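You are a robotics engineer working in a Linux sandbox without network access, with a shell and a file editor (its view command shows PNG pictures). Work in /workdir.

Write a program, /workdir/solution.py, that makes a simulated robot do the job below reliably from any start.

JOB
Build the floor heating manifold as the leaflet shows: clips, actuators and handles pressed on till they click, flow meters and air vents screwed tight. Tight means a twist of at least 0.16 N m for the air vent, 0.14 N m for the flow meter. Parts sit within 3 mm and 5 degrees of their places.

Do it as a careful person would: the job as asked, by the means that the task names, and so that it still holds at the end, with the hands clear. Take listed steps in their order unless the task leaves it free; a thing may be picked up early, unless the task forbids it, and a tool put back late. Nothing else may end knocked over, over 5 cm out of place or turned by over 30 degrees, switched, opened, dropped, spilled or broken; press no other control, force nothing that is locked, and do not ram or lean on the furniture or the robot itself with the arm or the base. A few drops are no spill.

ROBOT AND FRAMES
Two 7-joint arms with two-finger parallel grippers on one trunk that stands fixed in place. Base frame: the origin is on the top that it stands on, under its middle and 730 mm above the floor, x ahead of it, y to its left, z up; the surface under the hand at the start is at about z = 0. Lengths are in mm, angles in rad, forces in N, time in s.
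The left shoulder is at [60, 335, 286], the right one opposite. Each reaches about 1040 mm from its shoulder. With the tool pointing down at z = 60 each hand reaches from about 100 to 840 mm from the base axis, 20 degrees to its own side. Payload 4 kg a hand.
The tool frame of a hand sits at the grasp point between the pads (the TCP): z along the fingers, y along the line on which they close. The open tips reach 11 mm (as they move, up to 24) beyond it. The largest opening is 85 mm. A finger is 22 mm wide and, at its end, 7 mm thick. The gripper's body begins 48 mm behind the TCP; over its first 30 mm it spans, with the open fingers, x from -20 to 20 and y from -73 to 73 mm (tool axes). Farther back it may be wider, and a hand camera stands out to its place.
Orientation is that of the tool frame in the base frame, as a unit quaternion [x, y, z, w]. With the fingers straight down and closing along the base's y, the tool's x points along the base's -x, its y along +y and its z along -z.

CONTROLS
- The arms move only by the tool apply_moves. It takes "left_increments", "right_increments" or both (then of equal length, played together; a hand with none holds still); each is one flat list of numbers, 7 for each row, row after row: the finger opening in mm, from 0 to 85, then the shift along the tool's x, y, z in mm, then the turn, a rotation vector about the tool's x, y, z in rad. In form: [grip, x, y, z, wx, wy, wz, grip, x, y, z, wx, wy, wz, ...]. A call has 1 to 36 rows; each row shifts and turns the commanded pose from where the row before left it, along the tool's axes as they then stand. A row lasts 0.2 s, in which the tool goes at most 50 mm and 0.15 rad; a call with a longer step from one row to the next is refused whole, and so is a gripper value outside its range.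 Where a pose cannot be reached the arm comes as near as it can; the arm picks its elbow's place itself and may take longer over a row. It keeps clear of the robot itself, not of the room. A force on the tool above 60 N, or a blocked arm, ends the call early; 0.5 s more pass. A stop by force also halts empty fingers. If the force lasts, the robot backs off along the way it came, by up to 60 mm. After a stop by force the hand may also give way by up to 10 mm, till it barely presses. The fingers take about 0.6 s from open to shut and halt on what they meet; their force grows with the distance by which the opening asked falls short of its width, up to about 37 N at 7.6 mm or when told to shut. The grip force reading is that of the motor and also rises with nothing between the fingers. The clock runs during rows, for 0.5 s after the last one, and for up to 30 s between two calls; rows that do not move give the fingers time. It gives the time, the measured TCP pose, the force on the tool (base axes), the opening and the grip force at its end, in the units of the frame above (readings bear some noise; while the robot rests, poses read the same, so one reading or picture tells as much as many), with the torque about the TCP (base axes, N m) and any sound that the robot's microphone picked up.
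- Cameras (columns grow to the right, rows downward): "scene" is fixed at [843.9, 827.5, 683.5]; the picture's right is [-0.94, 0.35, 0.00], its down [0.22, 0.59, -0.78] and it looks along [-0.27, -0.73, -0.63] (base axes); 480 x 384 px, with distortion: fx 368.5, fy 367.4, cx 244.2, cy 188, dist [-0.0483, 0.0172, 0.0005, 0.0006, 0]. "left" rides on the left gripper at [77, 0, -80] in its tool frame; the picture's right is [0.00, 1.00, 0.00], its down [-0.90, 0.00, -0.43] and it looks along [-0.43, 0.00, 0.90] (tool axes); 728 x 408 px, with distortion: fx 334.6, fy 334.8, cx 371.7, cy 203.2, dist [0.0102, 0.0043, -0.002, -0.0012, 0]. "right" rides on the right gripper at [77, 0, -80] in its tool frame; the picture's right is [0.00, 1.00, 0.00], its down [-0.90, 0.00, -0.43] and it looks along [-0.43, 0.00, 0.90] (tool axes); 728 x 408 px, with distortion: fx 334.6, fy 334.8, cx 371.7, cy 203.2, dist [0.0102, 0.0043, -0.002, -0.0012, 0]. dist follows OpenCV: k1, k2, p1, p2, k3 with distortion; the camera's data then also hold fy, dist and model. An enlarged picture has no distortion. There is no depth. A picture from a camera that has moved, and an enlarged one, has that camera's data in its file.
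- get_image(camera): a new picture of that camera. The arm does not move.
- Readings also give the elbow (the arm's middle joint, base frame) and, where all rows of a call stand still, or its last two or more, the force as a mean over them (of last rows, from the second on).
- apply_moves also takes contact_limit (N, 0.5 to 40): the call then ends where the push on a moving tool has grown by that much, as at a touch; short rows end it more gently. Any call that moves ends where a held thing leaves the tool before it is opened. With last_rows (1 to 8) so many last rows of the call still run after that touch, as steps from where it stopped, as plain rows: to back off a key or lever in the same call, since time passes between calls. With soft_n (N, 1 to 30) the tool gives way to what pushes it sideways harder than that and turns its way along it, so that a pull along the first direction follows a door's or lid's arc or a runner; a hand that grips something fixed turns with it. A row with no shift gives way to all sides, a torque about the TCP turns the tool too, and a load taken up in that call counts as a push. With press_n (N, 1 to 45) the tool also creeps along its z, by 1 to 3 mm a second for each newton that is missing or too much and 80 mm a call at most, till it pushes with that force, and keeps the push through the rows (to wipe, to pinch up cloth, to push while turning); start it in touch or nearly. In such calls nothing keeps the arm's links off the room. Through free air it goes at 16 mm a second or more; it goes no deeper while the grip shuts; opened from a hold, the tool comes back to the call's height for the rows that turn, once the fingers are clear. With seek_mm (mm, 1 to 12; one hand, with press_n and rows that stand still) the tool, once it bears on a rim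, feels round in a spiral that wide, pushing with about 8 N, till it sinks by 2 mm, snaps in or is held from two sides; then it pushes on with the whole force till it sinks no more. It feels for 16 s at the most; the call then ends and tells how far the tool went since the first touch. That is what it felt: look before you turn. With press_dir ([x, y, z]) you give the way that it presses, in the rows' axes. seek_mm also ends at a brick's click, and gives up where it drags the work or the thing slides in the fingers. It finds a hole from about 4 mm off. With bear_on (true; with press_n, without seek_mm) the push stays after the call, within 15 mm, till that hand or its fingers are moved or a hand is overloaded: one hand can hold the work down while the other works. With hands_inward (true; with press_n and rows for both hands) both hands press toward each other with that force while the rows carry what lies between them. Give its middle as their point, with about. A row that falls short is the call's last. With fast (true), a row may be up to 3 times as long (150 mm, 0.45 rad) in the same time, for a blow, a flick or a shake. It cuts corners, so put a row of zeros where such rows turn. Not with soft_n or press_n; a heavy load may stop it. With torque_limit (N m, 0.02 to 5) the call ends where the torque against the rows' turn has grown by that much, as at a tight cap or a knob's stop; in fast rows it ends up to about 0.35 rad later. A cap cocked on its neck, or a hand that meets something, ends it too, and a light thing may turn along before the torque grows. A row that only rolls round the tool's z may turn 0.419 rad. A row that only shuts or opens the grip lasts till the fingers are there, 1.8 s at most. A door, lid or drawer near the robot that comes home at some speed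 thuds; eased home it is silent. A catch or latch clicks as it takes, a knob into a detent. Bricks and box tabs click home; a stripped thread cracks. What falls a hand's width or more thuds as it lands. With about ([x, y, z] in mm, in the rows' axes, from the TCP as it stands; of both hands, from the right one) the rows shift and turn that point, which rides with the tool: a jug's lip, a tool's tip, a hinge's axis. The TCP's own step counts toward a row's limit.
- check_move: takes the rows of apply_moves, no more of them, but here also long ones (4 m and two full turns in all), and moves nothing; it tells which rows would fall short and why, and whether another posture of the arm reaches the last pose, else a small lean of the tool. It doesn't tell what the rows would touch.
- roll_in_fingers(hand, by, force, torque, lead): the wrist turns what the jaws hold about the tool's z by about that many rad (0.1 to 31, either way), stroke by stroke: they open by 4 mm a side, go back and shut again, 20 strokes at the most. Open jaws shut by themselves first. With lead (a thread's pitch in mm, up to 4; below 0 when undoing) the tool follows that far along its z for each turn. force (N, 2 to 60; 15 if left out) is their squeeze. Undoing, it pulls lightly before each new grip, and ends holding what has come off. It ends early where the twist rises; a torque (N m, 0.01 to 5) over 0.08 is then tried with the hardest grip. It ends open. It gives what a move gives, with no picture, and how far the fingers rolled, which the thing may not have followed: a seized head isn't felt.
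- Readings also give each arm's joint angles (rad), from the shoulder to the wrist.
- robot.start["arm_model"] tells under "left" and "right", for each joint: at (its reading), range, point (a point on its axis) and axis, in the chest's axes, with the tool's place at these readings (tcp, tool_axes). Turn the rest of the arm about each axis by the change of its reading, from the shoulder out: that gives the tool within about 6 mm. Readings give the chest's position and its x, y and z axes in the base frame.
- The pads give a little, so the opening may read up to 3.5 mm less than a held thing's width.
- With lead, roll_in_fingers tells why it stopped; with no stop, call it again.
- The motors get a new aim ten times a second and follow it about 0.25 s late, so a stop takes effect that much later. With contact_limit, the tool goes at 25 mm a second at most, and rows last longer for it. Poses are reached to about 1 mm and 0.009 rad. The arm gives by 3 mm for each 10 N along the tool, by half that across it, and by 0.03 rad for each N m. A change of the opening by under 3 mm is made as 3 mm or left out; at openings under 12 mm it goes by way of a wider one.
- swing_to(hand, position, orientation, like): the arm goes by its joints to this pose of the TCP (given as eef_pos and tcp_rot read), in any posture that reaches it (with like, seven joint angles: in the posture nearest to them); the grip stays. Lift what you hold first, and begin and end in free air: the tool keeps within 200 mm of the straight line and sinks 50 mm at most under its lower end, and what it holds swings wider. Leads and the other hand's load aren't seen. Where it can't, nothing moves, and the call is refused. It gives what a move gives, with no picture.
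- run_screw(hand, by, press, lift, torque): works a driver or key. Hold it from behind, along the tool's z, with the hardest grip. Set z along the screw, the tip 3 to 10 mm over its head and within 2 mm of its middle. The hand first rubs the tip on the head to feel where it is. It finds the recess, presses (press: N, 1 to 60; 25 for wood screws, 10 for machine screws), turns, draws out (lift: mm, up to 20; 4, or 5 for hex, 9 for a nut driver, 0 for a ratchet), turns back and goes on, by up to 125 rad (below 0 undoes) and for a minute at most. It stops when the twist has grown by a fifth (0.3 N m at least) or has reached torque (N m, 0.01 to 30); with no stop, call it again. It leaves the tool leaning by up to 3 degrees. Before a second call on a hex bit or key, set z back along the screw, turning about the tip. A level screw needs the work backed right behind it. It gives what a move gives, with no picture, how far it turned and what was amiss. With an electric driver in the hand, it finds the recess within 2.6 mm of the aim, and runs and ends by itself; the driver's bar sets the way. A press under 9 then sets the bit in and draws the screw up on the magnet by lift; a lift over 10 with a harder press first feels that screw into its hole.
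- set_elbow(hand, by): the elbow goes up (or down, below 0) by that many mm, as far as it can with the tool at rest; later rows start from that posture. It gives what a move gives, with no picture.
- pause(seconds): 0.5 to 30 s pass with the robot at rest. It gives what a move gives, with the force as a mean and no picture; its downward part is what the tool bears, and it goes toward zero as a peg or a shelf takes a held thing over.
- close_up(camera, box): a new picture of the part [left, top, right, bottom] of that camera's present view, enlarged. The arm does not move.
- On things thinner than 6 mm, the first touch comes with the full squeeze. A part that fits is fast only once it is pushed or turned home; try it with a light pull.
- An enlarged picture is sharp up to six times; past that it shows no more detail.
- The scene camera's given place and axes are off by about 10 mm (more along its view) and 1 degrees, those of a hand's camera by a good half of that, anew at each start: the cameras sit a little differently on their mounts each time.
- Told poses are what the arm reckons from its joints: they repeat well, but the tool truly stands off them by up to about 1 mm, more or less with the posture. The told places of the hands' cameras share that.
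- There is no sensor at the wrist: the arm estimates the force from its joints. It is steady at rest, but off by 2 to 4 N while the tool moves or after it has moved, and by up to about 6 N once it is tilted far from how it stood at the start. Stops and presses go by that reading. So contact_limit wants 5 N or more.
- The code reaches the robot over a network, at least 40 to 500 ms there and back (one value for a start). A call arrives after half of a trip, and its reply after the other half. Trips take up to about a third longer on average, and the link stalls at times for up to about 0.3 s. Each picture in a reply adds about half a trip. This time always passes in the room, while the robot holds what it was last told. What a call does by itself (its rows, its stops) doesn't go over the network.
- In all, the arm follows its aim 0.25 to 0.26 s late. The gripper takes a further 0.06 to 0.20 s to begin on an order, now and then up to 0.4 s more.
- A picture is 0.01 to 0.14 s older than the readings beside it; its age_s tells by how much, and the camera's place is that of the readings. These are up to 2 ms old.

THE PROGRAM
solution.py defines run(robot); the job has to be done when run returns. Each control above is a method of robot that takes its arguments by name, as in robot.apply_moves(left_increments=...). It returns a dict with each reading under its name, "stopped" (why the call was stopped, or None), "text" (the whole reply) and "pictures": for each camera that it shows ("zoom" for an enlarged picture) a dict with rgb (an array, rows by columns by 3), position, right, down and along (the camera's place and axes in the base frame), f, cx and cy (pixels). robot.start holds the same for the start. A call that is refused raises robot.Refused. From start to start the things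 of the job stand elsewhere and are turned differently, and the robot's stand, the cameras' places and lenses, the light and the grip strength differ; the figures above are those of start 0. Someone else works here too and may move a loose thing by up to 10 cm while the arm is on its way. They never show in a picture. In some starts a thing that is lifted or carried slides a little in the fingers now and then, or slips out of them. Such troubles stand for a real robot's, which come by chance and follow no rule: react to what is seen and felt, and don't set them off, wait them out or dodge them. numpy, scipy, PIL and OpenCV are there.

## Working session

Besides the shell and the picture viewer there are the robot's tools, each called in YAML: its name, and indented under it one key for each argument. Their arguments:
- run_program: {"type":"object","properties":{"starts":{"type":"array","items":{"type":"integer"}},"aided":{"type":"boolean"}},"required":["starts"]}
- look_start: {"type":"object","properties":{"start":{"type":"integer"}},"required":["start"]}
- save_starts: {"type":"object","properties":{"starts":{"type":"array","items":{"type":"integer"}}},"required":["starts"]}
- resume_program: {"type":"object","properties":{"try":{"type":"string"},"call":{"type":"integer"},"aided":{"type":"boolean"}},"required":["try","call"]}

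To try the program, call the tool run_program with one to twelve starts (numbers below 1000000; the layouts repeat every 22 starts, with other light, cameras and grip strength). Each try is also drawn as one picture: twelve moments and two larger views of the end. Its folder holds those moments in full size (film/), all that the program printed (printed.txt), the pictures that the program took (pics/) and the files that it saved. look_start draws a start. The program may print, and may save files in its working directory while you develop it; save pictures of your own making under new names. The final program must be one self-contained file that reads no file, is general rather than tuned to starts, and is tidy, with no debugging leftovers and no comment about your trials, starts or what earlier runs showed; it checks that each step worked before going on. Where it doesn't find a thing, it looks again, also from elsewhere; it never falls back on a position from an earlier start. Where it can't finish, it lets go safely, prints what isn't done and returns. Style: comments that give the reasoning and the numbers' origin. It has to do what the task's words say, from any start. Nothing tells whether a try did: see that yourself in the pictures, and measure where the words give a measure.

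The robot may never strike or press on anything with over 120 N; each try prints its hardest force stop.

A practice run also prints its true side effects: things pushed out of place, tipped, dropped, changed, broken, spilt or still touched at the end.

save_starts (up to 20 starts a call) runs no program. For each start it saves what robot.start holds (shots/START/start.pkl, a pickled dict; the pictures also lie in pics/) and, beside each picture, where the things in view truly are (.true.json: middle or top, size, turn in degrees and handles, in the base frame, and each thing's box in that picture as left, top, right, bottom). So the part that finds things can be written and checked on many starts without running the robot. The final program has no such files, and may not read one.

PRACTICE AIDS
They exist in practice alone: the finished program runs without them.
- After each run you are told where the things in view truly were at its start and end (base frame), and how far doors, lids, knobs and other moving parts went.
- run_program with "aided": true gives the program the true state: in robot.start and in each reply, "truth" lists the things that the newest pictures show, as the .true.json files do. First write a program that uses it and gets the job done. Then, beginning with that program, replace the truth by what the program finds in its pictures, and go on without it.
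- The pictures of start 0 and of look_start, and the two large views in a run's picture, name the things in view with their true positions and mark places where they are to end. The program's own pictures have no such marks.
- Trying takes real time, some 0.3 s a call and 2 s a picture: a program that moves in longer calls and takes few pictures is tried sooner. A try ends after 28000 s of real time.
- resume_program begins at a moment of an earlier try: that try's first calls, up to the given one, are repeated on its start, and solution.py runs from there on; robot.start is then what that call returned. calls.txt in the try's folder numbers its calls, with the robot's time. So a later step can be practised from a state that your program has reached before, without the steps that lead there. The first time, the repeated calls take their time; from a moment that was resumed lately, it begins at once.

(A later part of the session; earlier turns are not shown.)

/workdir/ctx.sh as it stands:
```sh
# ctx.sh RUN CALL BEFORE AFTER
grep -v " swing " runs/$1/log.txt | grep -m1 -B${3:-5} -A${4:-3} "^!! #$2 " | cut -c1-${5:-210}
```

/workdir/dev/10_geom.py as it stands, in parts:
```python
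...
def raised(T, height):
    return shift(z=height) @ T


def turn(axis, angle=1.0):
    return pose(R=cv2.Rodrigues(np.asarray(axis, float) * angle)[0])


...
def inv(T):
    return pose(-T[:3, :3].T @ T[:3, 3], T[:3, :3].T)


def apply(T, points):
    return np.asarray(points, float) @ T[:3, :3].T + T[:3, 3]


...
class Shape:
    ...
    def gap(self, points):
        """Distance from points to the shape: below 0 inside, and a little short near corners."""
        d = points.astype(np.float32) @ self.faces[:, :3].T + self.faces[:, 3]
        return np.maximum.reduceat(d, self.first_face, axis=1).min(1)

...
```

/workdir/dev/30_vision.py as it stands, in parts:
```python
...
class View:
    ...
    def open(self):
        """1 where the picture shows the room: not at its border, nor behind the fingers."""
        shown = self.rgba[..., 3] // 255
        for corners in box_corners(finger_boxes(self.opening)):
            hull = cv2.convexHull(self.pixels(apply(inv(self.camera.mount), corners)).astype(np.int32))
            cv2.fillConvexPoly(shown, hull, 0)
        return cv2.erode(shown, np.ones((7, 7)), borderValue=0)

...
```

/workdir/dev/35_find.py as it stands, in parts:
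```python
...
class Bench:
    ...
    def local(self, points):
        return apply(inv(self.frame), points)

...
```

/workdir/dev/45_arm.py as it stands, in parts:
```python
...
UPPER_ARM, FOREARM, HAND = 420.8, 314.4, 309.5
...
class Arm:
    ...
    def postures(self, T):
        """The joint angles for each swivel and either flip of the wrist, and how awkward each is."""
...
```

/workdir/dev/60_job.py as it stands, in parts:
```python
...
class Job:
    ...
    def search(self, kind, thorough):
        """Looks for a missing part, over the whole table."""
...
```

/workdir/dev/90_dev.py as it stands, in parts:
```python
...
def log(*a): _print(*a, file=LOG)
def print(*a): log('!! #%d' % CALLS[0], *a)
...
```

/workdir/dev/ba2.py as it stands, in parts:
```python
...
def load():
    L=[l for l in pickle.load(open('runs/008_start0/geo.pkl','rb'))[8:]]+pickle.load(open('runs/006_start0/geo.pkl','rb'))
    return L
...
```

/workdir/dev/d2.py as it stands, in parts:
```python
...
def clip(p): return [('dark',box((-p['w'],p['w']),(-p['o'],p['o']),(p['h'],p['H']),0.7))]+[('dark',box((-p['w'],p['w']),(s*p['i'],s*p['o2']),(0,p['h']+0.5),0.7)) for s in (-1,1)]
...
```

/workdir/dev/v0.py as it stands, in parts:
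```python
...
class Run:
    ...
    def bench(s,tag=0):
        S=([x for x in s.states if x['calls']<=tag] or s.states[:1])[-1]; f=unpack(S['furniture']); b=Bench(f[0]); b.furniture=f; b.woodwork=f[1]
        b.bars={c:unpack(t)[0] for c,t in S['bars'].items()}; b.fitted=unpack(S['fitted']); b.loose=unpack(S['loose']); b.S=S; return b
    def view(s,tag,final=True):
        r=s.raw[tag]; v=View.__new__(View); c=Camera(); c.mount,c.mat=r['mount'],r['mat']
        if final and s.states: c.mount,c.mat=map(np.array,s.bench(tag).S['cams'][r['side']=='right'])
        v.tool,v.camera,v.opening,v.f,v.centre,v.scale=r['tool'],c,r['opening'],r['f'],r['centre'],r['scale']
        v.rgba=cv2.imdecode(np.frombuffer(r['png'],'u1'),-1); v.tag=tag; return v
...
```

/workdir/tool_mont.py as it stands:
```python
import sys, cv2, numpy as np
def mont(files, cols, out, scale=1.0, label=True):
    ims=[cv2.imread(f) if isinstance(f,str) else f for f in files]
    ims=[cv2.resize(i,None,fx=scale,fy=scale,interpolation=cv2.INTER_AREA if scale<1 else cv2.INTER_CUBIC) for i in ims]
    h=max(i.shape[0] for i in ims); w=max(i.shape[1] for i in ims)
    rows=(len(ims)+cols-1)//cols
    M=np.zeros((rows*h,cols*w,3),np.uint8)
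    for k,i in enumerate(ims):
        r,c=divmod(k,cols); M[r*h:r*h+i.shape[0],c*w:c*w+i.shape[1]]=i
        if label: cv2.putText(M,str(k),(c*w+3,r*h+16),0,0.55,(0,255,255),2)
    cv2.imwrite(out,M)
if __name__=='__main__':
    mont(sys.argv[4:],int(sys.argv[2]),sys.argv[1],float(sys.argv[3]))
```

```bash
cd /workdir; grep -m1 -A8 "hardest press" runs/024_start16/log.txt | cut -c1-220; sed -n 1,2p runs/024_start16/log.txt | cut -c1-250; sed -n 304,313p runs/024_start16/calls.txt; ls runs/024_start16/film | head -20; cat > dev/t16.py <<'E'
exec(open('dev/v0.py').read())
class FR:
    def __init__(s): s.start=pickle.load(open(sorted(glob.glob('shots/*/start.pkl'))[0],'rb'))
arms=[Arm(FR(),s) for s in ('left','right')]
r=Run('024_start16'); b=r.bench(307); v=r.view(307); T=v.tool.copy(); print(T); 
T[:3,3]=apply(b.frame,(381,-4.6,47.4)); a=arms[1]; q,c=a.postures(T)
leaf=b.furniture[-1]; print(apply(leaf.T,leaf.kind.shape.corners))
for qq,cc in zip(q,c):
    s=qq*a.senses; E=a.shoulder+Rotation.from_euler('ZYZ',s[:3]).apply([0,0,UPPER_ARM]); W=T[:3,3]-HAND*T[:3,2]
    up=np.linspace(a.shoulder,E,30); fo=np.linspace(E,W,30)
    g=lambda P: leaf.kind.shape.gap(apply(inv(leaf.T),P)).min()
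    print(qq,'%.1f'%cc,E.round(),W.round(),'leaf %.0f %.0f'%(g(up),g(fo)),'mast %.0f'%np.linalg.norm(np.vstack([up,fo])[:,:2]-[35,0],axis=1).min())
E
OMP_NUM_THREADS=1 python3 dev/t16.py
```

```text
   #310 apply r {} [381.   -4.6  47.4] F [-0.8  2.6 -1.3] Mz -0.36 w 14.8 the right upper arm leant on something, up to 34 N | hardest press of base, trunk or arm so far: 34 N
  put [-215.7 -169.1   65.5] lean 46 tilt 0
   swing r [ 1.4  1.2 -0.1  0.4  0.9  1.3  1.7] [-0.4  1.  -0.9  0.9 -0.1  1.7  1.8] [-0.2  0.9 -0.3  0.9 -0.5  1.8  2. ] [-0.2  1.  -0.3  1.1 -0.4  1.5  2.2]
   #321 hand flow meter q0.52 [ 0.2 -0.2  1.4] [0.1 2.2 0.1]
   #321 hand flow meter q0.53 [ 1.8 -0.1  0.6] [0.1 1.4 0.1]
   #321 hand flow meter q0.52 [ 3.2 -0.2  0.2] [0.3 0.6 0.3]
   #321 hand flow meter q0.51 [-1.6 -0.3  2. ] [0.1 3.1 0.1]
   #323 apply r {'contact_limit': 5} [-221.  -172.3   69.5] F [0.1 2.2 0.2] Mz 0.14 w 14.8 STOP
  take r flow meter[-200.4 -160.4   47.3] t0 q0.55 w16/34 c0.3 lean 0 z 66.3
   #34 find_bar flow bar[ -28.5 -128.3   51.6] t0 q0.49 [-0.   0.1  0. ]
   #34 find_bar return bar[ -28.7 -194.5   51.5] t0 q0.49 [-0.1  0.1  0. ]
304 728.2 s apply_moves
305 729.6 s apply_moves
306 736.7 s apply_moves
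307 737.0 s close_up
308 738.5 s apply_moves
309 745.0 s apply_moves
310 746.4 s apply_moves
311 749.2 s apply_moves
312 750.8 s apply_moves
313 752.5 s apply_moves
00_0s.png
01_60s.png
02_144s.png
03_230s.png
04_369s.png
05_516s.png
06_786s.png
07_1113s.png
08_1413s.png
09_1821s.png
10_2150s.png
11_2558s.png
[[ -0.64  -0.15   0.76 411.6 ]
 [ -0.09   0.99   0.12 398.4 ]
 [ -0.77   0.    -0.64 154.7 ]
 [  0.     0.     0.     1.  ]]
[[ 272.16 -204.92    0.  ]
 [ 272.16 -204.92    6.  ]
 [ 120.24 -199.87  264.  ]
 [ 120.24 -199.87    0.  ]
 [ 286.11  214.85    0.  ]
 [ 286.11  214.85    6.  ]
 [ 134.19  219.9   264.  ]
 [ 134.19  219.9     0.  ]]
[1.57 1.46 0.79 0.54 0.09 0.99 1.7 ] 0.4 [ 59.  83. 331.] [173. 364. 246.] leaf 59 16 mast 24
[1.53 1.43 0.53 0.54 0.39 1.   1.61] 0.3 [ 79.  81. 346.] [173. 364. 246.] leaf 51 10 mast 40
[1.47 1.4  0.27 0.54 0.68 1.04 1.53] 0.2 [102.  78. 356.] [173. 364. 246.] leaf 28 21 mast 59
[ 1.41  1.4  -0.    0.54  0.96  1.1   1.47] 0.1 [126.  74. 359.] [173. 364. 246.] leaf 20 31 mast 78
[ 1.35  1.4  -0.27  0.54  1.22  1.17  1.42] 0.0 [151.  70. 356.] [173. 364. 246.] leaf 16 37 mast 98
[ 1.29  1.43 -0.53  0.54  1.48  1.25  1.41] 0.1 [174.  66. 346.] [173. 364. 246.] leaf 14 42 mast 116
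[ 1.25  1.46 -0.79  0.54  1.73  1.33  1.41] 0.3 [193.  62. 331.] [173. 364. 246.] leaf 11 44 mast 131
[ 1.21  1.51 -1.05  0.54  1.97  1.41  1.43] 0.4 [208.  58. 311.] [173. 364. 246.] leaf 9 45 mast 142
[ 1.57  1.46  0.79  0.54 -3.06 -0.99 -1.44] 103.2 [ 59.  83. 331.] [173. 364. 246.] leaf 59 16 mast 24
[ 1.53  1.43  0.53  0.54 -2.76 -1.   -1.53] 1.6 [ 79.  81. 346.] [173. 364. 246.] leaf 51 10 mast 40
[ 1.47  1.4   0.27  0.54 -2.46 -1.04 -1.61] 1.0 [102.  78. 356.] [173. 364. 246.] leaf 28 21 mast 59
[ 1.41  1.4  -0.    0.54 -2.19 -1.1  -1.68] 0.9 [126.  74. 359.] [173. 364. 246.] leaf 20 31 mast 78
[ 1.35  1.4  -0.27  0.54 -1.92 -1.17 -1.72] 0.8 [151.  70. 356.] [173. 364. 246.] leaf 16 37 mast 98
[ 1.29  1.43 -0.53  0.54 -1.66 -1.25 -1.74] 0.9 [174.  66. 346.] [173. 364. 246.] leaf 14 42 mast 116
[ 1.25  1.46 -0.79  0.54 -1.41 -1.33 -1.73] 1.1 [193.  62. 331.] [173. 364. 246.] leaf 11 44 mast 131
[ 1.21  1.51 -1.05  0.54 -1.17 -1.41 -1.71] 1.2 [208.  58. 311.] [173. 364. 246.] leaf 9 45 mast 142
```

```bash
cd /workdir; cat > dev/t16.py <<'E'
exec(open('dev/v0.py').read())
class FR:
    def __init__(s): s.start=pickle.load(open(sorted(glob.glob('shots/*/start.pkl'))[0],'rb'))
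arms={s:Arm(FR(),s) for s in ('left','right')}
for n in range(10,20):
    r=Run('024_start%d'%n); b=r.bench(0); leaf=b.furniture[-1]; out=[]
    for tag,v in r.raw.items():
        a=arms[v['side']]; T=v['tool']; q,c=a.postures(T); gs=[]
        for qq in q[:8]:
            s=qq*a.senses; E=a.shoulder+Rotation.from_euler('ZYZ',s[:3]).apply([0,0,UPPER_ARM]); W=T[:3,3]-HAND*T[:3,2]
            gs.append(leaf.kind.shape.gap(apply(inv(leaf.T),np.vstack([np.linspace(a.shoulder,E,30),np.linspace(E,W,30)]))).min())
        out.append((min(gs),gs[3],gs[4],tag,v['side'][0],b.local(T[:3,3]).round()))
    out.sort(key=lambda o:o[0]); print(n,leaf.T[:2,3].round(),' | '.join('%.0f %.0f %.0f #%d %s %s'%o for o in out[:3]), np.percentile([o[0] for o in out],[10,50]).round())
E
OMP_NUM_THREADS=1 python3 dev/t16.py; for x in "11 453" "13 516" "13 611" "14 208" "17 504"; do set -- $x; echo "--- $x"; sh ctx.sh 024_start$1 $2 11 3 250; done
```

```text
10 [301. -47.] 25 44 56 #65 r [-303.   64.   72.] | 25 48 56 #241 r [110. -48. 120.] | 25 48 56 #240 r [110. -48. 120.] [31. 53.]
11 [297. -50.] 14 18 14 #413 r [367. -15.  89.] | 15 17 16 #289 r [284. 186. 112.] | 17 20 17 #285 r [280. 202. 113.] [32. 56.]
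12 [266. -29.] 19 20 23 #637 l [-319.    6.   91.] | 21 46 52 #272 r [111. -47. 119.] | 21 46 52 #273 r [111. -47. 119.] [30. 51.]
13 [293.   3.] 17 24 33 #580 r [270. -83.  89.] | 21 45 38 #333 r [344.  46.  86.] | 22 31 43 #587 r [-187. -159.   76.] [33. 52.]
14 [271. -11.] 26 53 62 #158 r [110.  47. 118.] | 27 53 62 #157 r [110.  47. 118.] | 27 53 62 #169 r [110.  48. 127.] [33. 60.]
15 [292.  20.] 16 25 19 #58 l [-223.   42.   90.] | 17 32 28 #323 r [437.  51.  73.] | 18 41 47 #63 l [-235.  130.   62.] [31. 56.]
16 [279.   5.] 16 26 22 #307 r [380.  -8. 155.] | 20 25 20 #511 r [268.  -1.  88.] | 29 29 39 #53 l [-237.   49.  134.] [34. 55.]
17 [300.  49.] 12 25 24 #215 l [-323.  -69.   85.] | 15 32 25 #589 l [-436.   21.   88.] | 17 32 28 #79 l [-263.   -4.   98.] [24. 47.]
18 [303.  -6.] 20 32 29 #514 r [281.  58. 102.] | 23 36 34 #481 r [365.  38.  91.] | 25 48 59 #128 r [ -28. -194.  100.] [34. 50.]
19 [281. -11.] 15 24 24 #341 r [239. -25.  92.] | 16 28 24 #258 r [255. -63.  90.] | 22 47 54 #461 r [-223. -146.   90.] [40. 70.]
--- 11 453
   #433 local bar [0.8 0.  0. ]
   #436 centre [ 0.1 -0.4] [-0.1  1.4] Tz 129.0
   #437 apply r {'contact_limit': 5} [-76.3  48.5 134.3] F [-0.3  1.3  1.1] Mz 0.01 w 15.7 STOP
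   #438 roll_ r {'by': 31, 'force': 20, 'torque': 0.25, 'lead': 1.5} [-75.6  47.6 129.9] F [1.3 0.9 1. ] Mz -0.05 w 24.0 fingers rolled: 13.963 | strokes: 5
   #439 roll_ r {'by': 31, 'force': 20, 'torque': 0.25, 'lead': 1.5} [-75.2  48.8 128.7] F [-0.2  0.7  1.6] Mz -0.14 w 24.0 fingers rolled: 4.712 | strokes: 4 | stopped: the twist at the wrist rose to the torque asked for
   #443 local bar [ 0.4 -0.1  0. ]
   #443 see flow meter q0.74 [-0.1  0.  -0.3] [-0.1 -0.1 -2.2]
== #443 fetch air vent at 145 mm on the flow bar (cpu 129, pics 110, 3112 s, sim 1438)
  #450 update [260.6 -74.6] air vent[259.9 -74.3  30. ] t89 q0.78; air vent[323.7 -80.5  30. ] t90 q0.78
  take l air vent[259.9 -74.3  30. ] t89 q0.78 w30/46 c1.1 lean -34 z 46.6
   #453 see air vent q-0.36 [ 1.4 -0.3 -0. ] [-0.  -0.  -1.5]
!! #453 air vent at 145 mm on the flow bar: the air vent is not where it was
== #454 fetch air vent at 145 mm on the flow bar (cpu 134, pics 114, 3164 s, sim 1469)
  #461 update [259.9 -74.3] air vent[323.9 -80.6  30. ] t89 q0.76; air vent[ 203.3 -132.3   30. ] t89 q0.76
  #467 update [323.9 -80.6] air vent[323.8 -80.6  30. ] t90 q0.80; red thermometer[ 315.2 -188.7   36.8] t0 q0.75
--- 13 516
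== #506 mount air vent at 145 mm on the flow bar (cpu 136, pics 129, 3417 s, sim 1628)
   #508 hand air vent q0.58 [-0.   0.4  0.7] [ 0.2 -0.1 -0. ]
   #508 hand air vent q0.59 [-0.   0.4 -3.3] [ 0.2 -0.1 -0. ]
   #508 hand air vent q0.30 [ 0.   0.  -0.9] [ 0.1  0.1 -0. ]
   #508 hand air vent q0.58 [-0.   0.4  5.6] [ 0.2 -0.1 -0. ]
   #509 local bar [-0.4  1.4 -0.1]
   #512 centre [ 0.2 -0.8] [-0.7 -0.4] Tz 124.3
   #513 apply l {'contact_limit': 5} [144.3  48.7 130.5] F [-0.9 -0.7  2.5] Mz 0.12 w 29.6 STOP
   #514 apply l {'press_n': 6} [144.3  48.7 130.4] F [-1.4 -0.3  4.6] Mz 0.11 w 29.6 
   #515 apply l {'press_n': 9, 'seek_mm': 3} [143.9  48.5 130.4] F [-0.2  0.   8.2] Mz -0.03 w 29.6 the left tool went since the first touch: [0.3, -0.4, -0.1]
   #516 apply l {'press_n': 2} [143.9  48.1 130.5] F [ 1.1 -0.4  2.1] Mz -0.01 w 29.6 
!! #516 air vent at 145 mm on the flow bar: the air vent does not find its seat
  put [240.1  40.   58. ] lean 0 tilt 0
   #519 hand air vent q0.65 [-0.1  0.6  0.9] [ 0.2 -0.5  0. ]
   #519 hand air vent q0.66 [-0.3  0.6 -2.9] [ 0.3 -0.3  0. ]
--- 13 611
   #599 hand air vent q0.58 [ 0.1 -0.1  4.3] [-0.1 -0.   0. ]
   #600 local bar [ 0.   0.8 -0. ]
   #601 centre [-0. -0.] [-0. -0.] Tz 125.1
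   #602 apply r {'contact_limit': 5} [146.3 -48.3 129.2] F [-1.8 -0.7 -0.4] Mz 0.30 w 29.6 STOP
   #603 roll_ r {'by': 31, 'force': 20, 'torque': 0.27, 'lead': 1.5} [145.7 -48.4 125.9] F [-1.  -1.6  0.1] Mz 0.16 w 44.4 fingers rolled: 16.406 | strokes: 6
   #604 roll_ r {'by': 31, 'force': 20, 'torque': 0.27, 'lead': 1.5} [145.8 -47.1 125.5] F [-0.6 -0.2 -1.2] Mz 0.22 w 44.4 fingers rolled: 2.077 | strokes: 3 | stopped: the twist at the wrist rose to the torque asked for
   #608 local bar [0.3 1.3 0.1]
   #608 see air vent q0.69 [-0.   0.4  0.6] [-0.5 -0.6  0.4]
== #608 fetch actuator at 75 mm on the return bar (cpu 149, pics 153, 4288 s, sim 2053)
  take r actuator[-318.4   20.    40. ] t0 q0.74 w38/54 c0.3 lean 0 z 57.0
   #611 see actuator q-0.38 [-0.2 -0.5  0. ] [-0.   0.  -0.1]
!! #611 actuator at 75 mm on the return bar: the actuator is not where it was
== #612 fetch actuator at 75 mm on the return bar (cpu 152, pics 154, 4304 s, sim 2064)
  take r actuator[-401.2   39.3   40. ] t0 q0.55 w38/54 c0.3 lean 0 z 57.0
   #614 see actuator q0.79 [-0.1  0.4  0.2] [-0.   0.  -1.9]
--- 14 208
   #198 hand clip q0.75 [-0.1  0.   0.5] [-0.1  0.6  0.1]
   #198 hand clip q0.75 [-0.1 -0.  -3.4] [-0.1  0.6  0.1]
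   #198 hand clip q0.17 [0.  0.1 0.5] [-0.2 -0.   0.1]
   #198 hand clip q0.38 [-0.   0.  -0.9] [-0.   0.1  0. ]
   #199 local bar [0.7 0.5 0. ]
   #202 centre [0.  0.6] [-0.1 -0.8] Tz 83.6
   #203 apply r {'contact_limit': 5} [-107.9  -48.2   85.1] F [ 0.1 -0.2  2.1] Mz 0.02 w 48.3 STOP
   #204 apply r {'press_n': 25} [-107.2  -48.6   84.8] F [-6.9 -3.9 24.6] Mz -0.02 w 48.3 
   #205 apply r {'press_n': 36} [-106.7  -48.6   83.2] F [-9.1 -6.6 37. ] Mz -0.07 w 48.3 
   #206 apply r {'press_n': 45} [-106.5  -48.7   81.9] F [-11.1  -6.3  43.5] Mz 0.04 w 48.3 
   #208 apply r {'press_n': 2} [-108.6  -48.7   74. ] F [0.6 0.6 1.5] Mz -0.15 w 48.3 
!! #208 clip at -110 mm on the return bar: the clip does not click
  put [-199.8 -160.1   43.9] lean 0 tilt 0
   #211 hand clip q0.08 [ 0.1 -0.   0.4] [ 0.  1. -0.]
   #211 hand clip q0.28 [ 1.  -0.   1.7] [ 0.1 -2.8 -0.1]
--- 17 504
  #489 update [ 210.4 -115.5] air vent[ 210.9 -114.9   30. ] t90 q0.78; blue thermometer[ 244.7 -187.9   37.7] t0 q0.85
  take l air vent[ 210.9 -114.9   30. ] t90 q0.78 w30/46 c1.4 lean -25 z 46.5
   #493 see air vent q0.79 [ 0.6 -0.4  0.1] [-0.  -0.  -0.1]
   #495 apply l {} [ 217.8 -110.8   46.5] F [-0.9  1.3  0. ] Mz 0.15 w 29.6 
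  put [254.3  48.3  47.7] lean 65 tilt 0
   #500 hand air vent q0.68 [ 0.8  0.4 -0.5] [ 0.  -0.1 -0.1]
   #500 hand air vent q0.69 [ 4.2  0.4 -1.9] [ 0.  -0.2 -0.1]
   #500 hand air vent q0.40 [1.  0.1 0.3] [0.  7.2 0. ]
   #500 hand air vent q0.68 [-3.5  0.4  1.2] [-0.   0.4 -0.1]
   #502 apply l {'contact_limit': 5} [254.3  48.1  47.6] F [-2.1  1.7  2.8] Mz 0.30 w 29.6 
  take l air vent[240.  40.  40.] t0 q0.55 w30/46 c0.3 lean 0 z 57.0
!! #504 air vent at 145 mm on the return bar: there is no free way
== #505 fetch air vent at 145 mm on the return bar (cpu 126, pics 129, 3355 s, sim 1540)
  #514 update [240.  40.] air vent[239.9  40.   40. ] t0 q0.73
  take l air vent[239.9  40.   40. ] t0 q0.73 w30/46 c0.3 lean 0 z 57.0
```

```bash
cd /workdir; cat > dev/st1.py <<'E'
import re,sys,glob,numpy as np,collections
np.set_printoptions(precision=1,suppress=True,linewidth=220)
vec=lambda s: np.array(s.split(),float)
H=collections.defaultdict(list); C=[]; XY=collections.defaultdict(list); FO=collections.defaultdict(list)
for f in sorted(glob.glob('runs/%s_start*/log.txt'%sys.argv[1])):
    L=open(f).read().split('\n'); kind=None; st=f.split('start')[1].split('/')[0]
    for i,l in enumerate(L):
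        m=re.match(r'== #\d+ mount (.*) at (-?\d+) mm on the (\w+)',l)
        if m: kind=m[1].split()[-1]; goal=np.array([float(m[2]),48 if m[3]=='flow' else -48])
        m=re.search(r'centre \[(.*?)\] \[(.*?)\] Tz ([\d.]+)',l)
        if m:
            C.append((np.linalg.norm(vec(m[1])),np.linalg.norm(vec(m[2]))))
            n=re.search(r"5\} \[(.*?)\]",L[i+1])
            if n: H[kind].append(vec(n[1])[2]-float(m[3])); XY[kind].append(vec(n[1])[:2]-goal)
        m=re.search(r"press_n': (\d+)\}.*heard: (\w+)",l)
        if m: FO[kind,st].append(int(m[1]))
C=np.array(C); k=C[:,0]>0.3
print(len(C),'before',np.percentile(C[:,0],[25,50,75,90,100]),'moved',k.sum(),'before',np.percentile(C[k,0],[25,50,75,90,100]),'after',np.percentile(C[k,1],[25,50,75,90,100]))
for k in H: print(k,np.sort(H[k])[::max(1,len(H[k])//20)],np.sort(H[k])[-3:],'xy',np.mean(XY[k],0),np.std(XY[k],0))
for kind in ('clip','actuator','handle'): print(kind,{s:v for (k,s),v in FO.items() if k==kind})
E
python3 dev/st1.py 024; grep -h "seek_mm" runs/024_start*/log.txt | cut -c1-200
```

```text
173 before [0.3 0.5 0.7 0.9 1.4] moved 138 before [0.4 0.6 0.8 1.  1.4] after [0.4 0.6 0.8 1.  1.4]
clip [1.1 1.1 1.2 1.2 1.3 1.3 1.4 1.5 1.5 1.6 1.6 1.6 1.6 1.7 1.7 1.7 1.8 1.8 1.9 2.1 3.7] [2.1 2.6 3.7] xy [-0.  -0.2] [0.7 0.5]
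meter [4.4 4.8 5.1 5.1 5.1 5.1 5.3 5.3 5.3 5.3 5.3 5.3 5.4 5.5 5.5 5.6 5.6 5.7 5.9 7.3] [7.2 7.3 7.5] xy [0.  0.1] [0.7 0.7]
vent [4.  4.1 4.1 4.2 4.2 4.2 4.4 4.4 4.5 4.5 4.5 4.7 4.7 4.8 5.3 5.8 5.8 6.2 7.2 7.3] [6.2 7.2 7.3] xy [ 0.5 -0.5] [0.8 0.7]
actuator [1.  1.1 1.1 1.2 1.2 1.2 1.2 1.3 1.3 1.3 1.3 1.3 1.3 1.3 1.3 1.3 1.3 1.4 1.4 1.4 1.4 1.5 1.5 1.5 1.5 1.5 1.5 1.6 1.6 1.6 1.6 1.7 1.7 1.8 1.9 1.9] [1.8 1.9 1.9] xy [ 0.6 -0.5] [0.9 0.5]
handle [1.2 1.3 1.4 1.4 1.5 1.5 1.5 1.6 1.6 1.7 1.7 1.8 1.8 2.  2.1 7.2 7.4 8. ] [7.2 7.4 8. ] xy [ 0.7 -0.6] [0.9 0.4]
thermometer [0.6 0.7 0.7 0.9 0.9 1.  1.1 1.1 1.1 1.2 1.3 1.4 1.5 1.5 1.5 1.5 1.6 1.8] [1.5 1.6 1.8] xy [ 0.2 -0.7] [1.1 0.8]
clip {'10': [36, 25, 25, 25], '11': [36, 36, 36, 25], '12': [25, 36, 36, 36], '13': [25, 25, 25, 25], '14': [25, 36, 36, 36], '15': [25, 36, 25, 36], '16': [25, 36, 25, 25], '17': [25, 36, 36, 25], '18': [25, 25, 25, 25], '19': [25, 25, 25, 25]}
actuator {'10': [36, 36, 36, 25], '11': [36, 36, 36, 36], '12': [36, 36, 36, 36], '13': [36, 36, 36, 36], '14': [36, 36, 36, 25], '15': [36, 25, 36, 36], '16': [25, 36, 36, 25], '17': [36, 25, 36, 25], '18': [25, 25, 36, 36]}
handle {'10': [25, 25], '11': [25, 25], '12': [25, 36], '13': [36, 36], '14': [25, 36], '15': [25, 25], '16': [25, 25], '17': [25, 36], '18': [25, 25]}
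   #678 apply r {'press_n': 9, 'seek_mm': 3} [-193.2   49.6  113.1] F [3.9 0.  1.3] Mz -0.05 w 16.8 the right tool went since the first touch: [-2.1, -1.7, 0.3] | stopped in row 3 (right hand): it san
   #319 apply l {'press_n': 9, 'seek_mm': 3} [ 73.4  49.1 134.4] F [1.2 1.3 2.8] Mz 0.00 w 15.5 the left tool went since the first touch: [0.8, -1.6, -2.6] | stopped in row 3 (left hand): it sank and 
   #705 apply r {'press_n': 9, 'seek_mm': 3} [-194.1   46.3  113.3] F [ 0.5 -1.1 -0.3] Mz 0.00 w 16.8 the right tool went since the first touch: [0.1, -2.6, 0.2] | stopped in row 3 (right hand): it sa
   #515 apply l {'press_n': 9, 'seek_mm': 3} [143.9  48.5 130.4] F [-0.2  0.   8.2] Mz -0.03 w 29.6 the left tool went since the first touch: [0.3, -0.4, -0.1]
   #817 apply r {'press_n': 9, 'seek_mm': 3} [-194.5   46.4  117.8] F [-0.5  2.6 -1.6] Mz -0.08 w 16.8 the right tool went since the first touch: [0.9, -1.3, 0.4] | hardest press of base, trunk or arm
   #529 apply l {'press_n': 9, 'seek_mm': 3} [145.6 -48.8 127.9] F [-2.1  1.9  0.8] Mz -0.01 w 29.9 the left tool went since the first touch: [1.4, 1.3, -3.5] | stopped in row 3 (left hand): it sank a
```

```bash
cd /workdir; cat > dev/t16.py <<'E'
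exec(open('dev/v0.py').read())
class FR:
    def __init__(s): s.start=pickle.load(open(sorted(glob.glob('shots/*/start.pkl'))[0],'rb'))
arms={s:Arm(FR(),s) for s in ('left','right')}
def gaps(a,T,leaf):
    q,c=a.postures(T); gs=[]; S=leaf.T@turn(X,np.pi/3)
    for qq in q[:8]:
        s=qq*a.senses; E=a.shoulder+Rotation.from_euler('ZYZ',s[:3]).apply([0,0,UPPER_ARM]); W=T[:3,3]-HAND*T[:3,2]
        P=apply(inv(S),np.vstack([np.linspace(a.shoulder,E,30),np.linspace(E,W,30)]))
        gs.append(np.linalg.norm(P-P.clip((-210,0,0),(210,305,0)),axis=1).min())
    return np.array(gs)
r=Run('024_start16'); b=r.bench(307); T=r.view(307).tool.copy(); T[:3,3]=apply(b.frame,(381,-4.6,47.4)); print(gaps(arms['right'],T,b.furniture[-1]))
for n in range(10,20):
    r=Run('024_start%d'%n); b=r.bench(0); leaf=b.furniture[-1]; out=[]
    for tag,v in r.raw.items():
        T=v['tool']; T=raised(T,-45*(T[2,3]<135)); gs=gaps(arms[v['side']],T,leaf)
        out.append((min(gs),gs[3],gs[4],tag,v['side'][0],b.local(T[:3,3]).round()))
    out.sort(key=lambda o:o[0]); print(n,leaf.T[:2,3].round(),' | '.join('%.0f %.0f %.0f #%d %s %s'%o for o in out[:3]), np.percentile([o[0] for o in out],[10,50]).round())
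E
OMP_NUM_THREADS=1 python3 dev/t16.py; grep -h "^  take" runs/024_start*/log.txt | python3 -c "
import sys,re,collections
c=collections.Counter()
for l in sys.stdin:
    m=re.match(r'  take (\w) (.*?)\[ *(-?[\d.]+)',l); u=float(m[3]); s=1 if m[1]=='l' else -1
    c[int(u*s//150)*150]+=1
print(sorted(c.items()))"; grep -c "^  put" runs/024_start*/log.txt | tr '\n' ' '
```

```text
[29.03 31.77 35.67 40.04 44.61 47.35 39.84 31.61]
10 [301. -47.] 66 81 87 #65 r [-303.   64.   27.] | 73 95 99 #87 r [ -28. -194.   60.] | 75 111 116 #146 r [-332. -216.   40.] [ 86. 107.]
11 [297. -50.] 30 48 44 #413 r [367. -15.  44.] | 45 56 54 #289 r [284. 186.  67.] | 48 61 59 #285 r [280. 202.  68.] [ 79. 105.]
12 [266. -29.] 43 56 54 #637 l [-319.    6.   46.] | 56 91 98 #64 r [-366.   31.   23.] | 64 94 99 #85 r [-307.  -41.   28.] [ 81. 100.]
13 [293.   3.] 47 60 62 #580 r [270. -83.  44.] | 62 119 112 #333 r [344.  46.  41.] | 62 80 84 #587 r [-187. -159.   30.] [ 93. 121.]
14 [271. -11.] 69 88 92 #290 r [110. -50.  76.] | 69 88 92 #289 r [110. -50.  76.] | 70 88 92 #301 r [111. -49.  82.] [ 91. 112.]
15 [292.  20.] 31 62 71 #323 r [437.  51.  28.] | 39 64 59 #58 l [-223.   42.   45.] | 40 61 66 #63 l [-235.  130.   17.] [ 82. 121.]
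16 [279.   5.] 45 71 66 #511 r [268.  -1.  43.] | 52 75 71 #307 r [380.  -8. 155.] | 77 110 117 #268 r [-187. -164.   43.] [ 94. 114.]
17 [300.  49.] 34 70 63 #215 l [-323.  -69.   40.] | 43 63 59 #104 l [-235.  130.   17.] | 46 86 79 #589 l [-436.   21.   44.] [ 69. 107.]
18 [303.  -6.] 56 99 109 #106 r [-370.  -12.   36.] | 60 104 96 #481 r [365.  38.  46.] | 65 100 94 #514 r [281.  58.  57.] [ 98. 119.]
19 [281. -11.] 45 79 72 #258 r [255. -63.  44.] | 47 77 71 #341 r [239. -25.  47.] | 61 83 87 #461 r [-223. -146.   44.] [ 98. 129.]
[(-450, 13), (-300, 20), (-150, 7), (0, 18), (150, 171), (300, 141), (450, 21)]
runs/024_start10/log.txt:16 runs/024_start11/log.txt:18 runs/024_start12/log.txt:17 runs/024_start13/log.txt:22 runs/024_start14/log.txt:20 runs/024_start15/log.txt:20 runs/024_start16/log.txt:19 runs/024_start17/log.txt:18 runs/024_start18/log.txt:23 runs/024_start19/log.txt:15 
```

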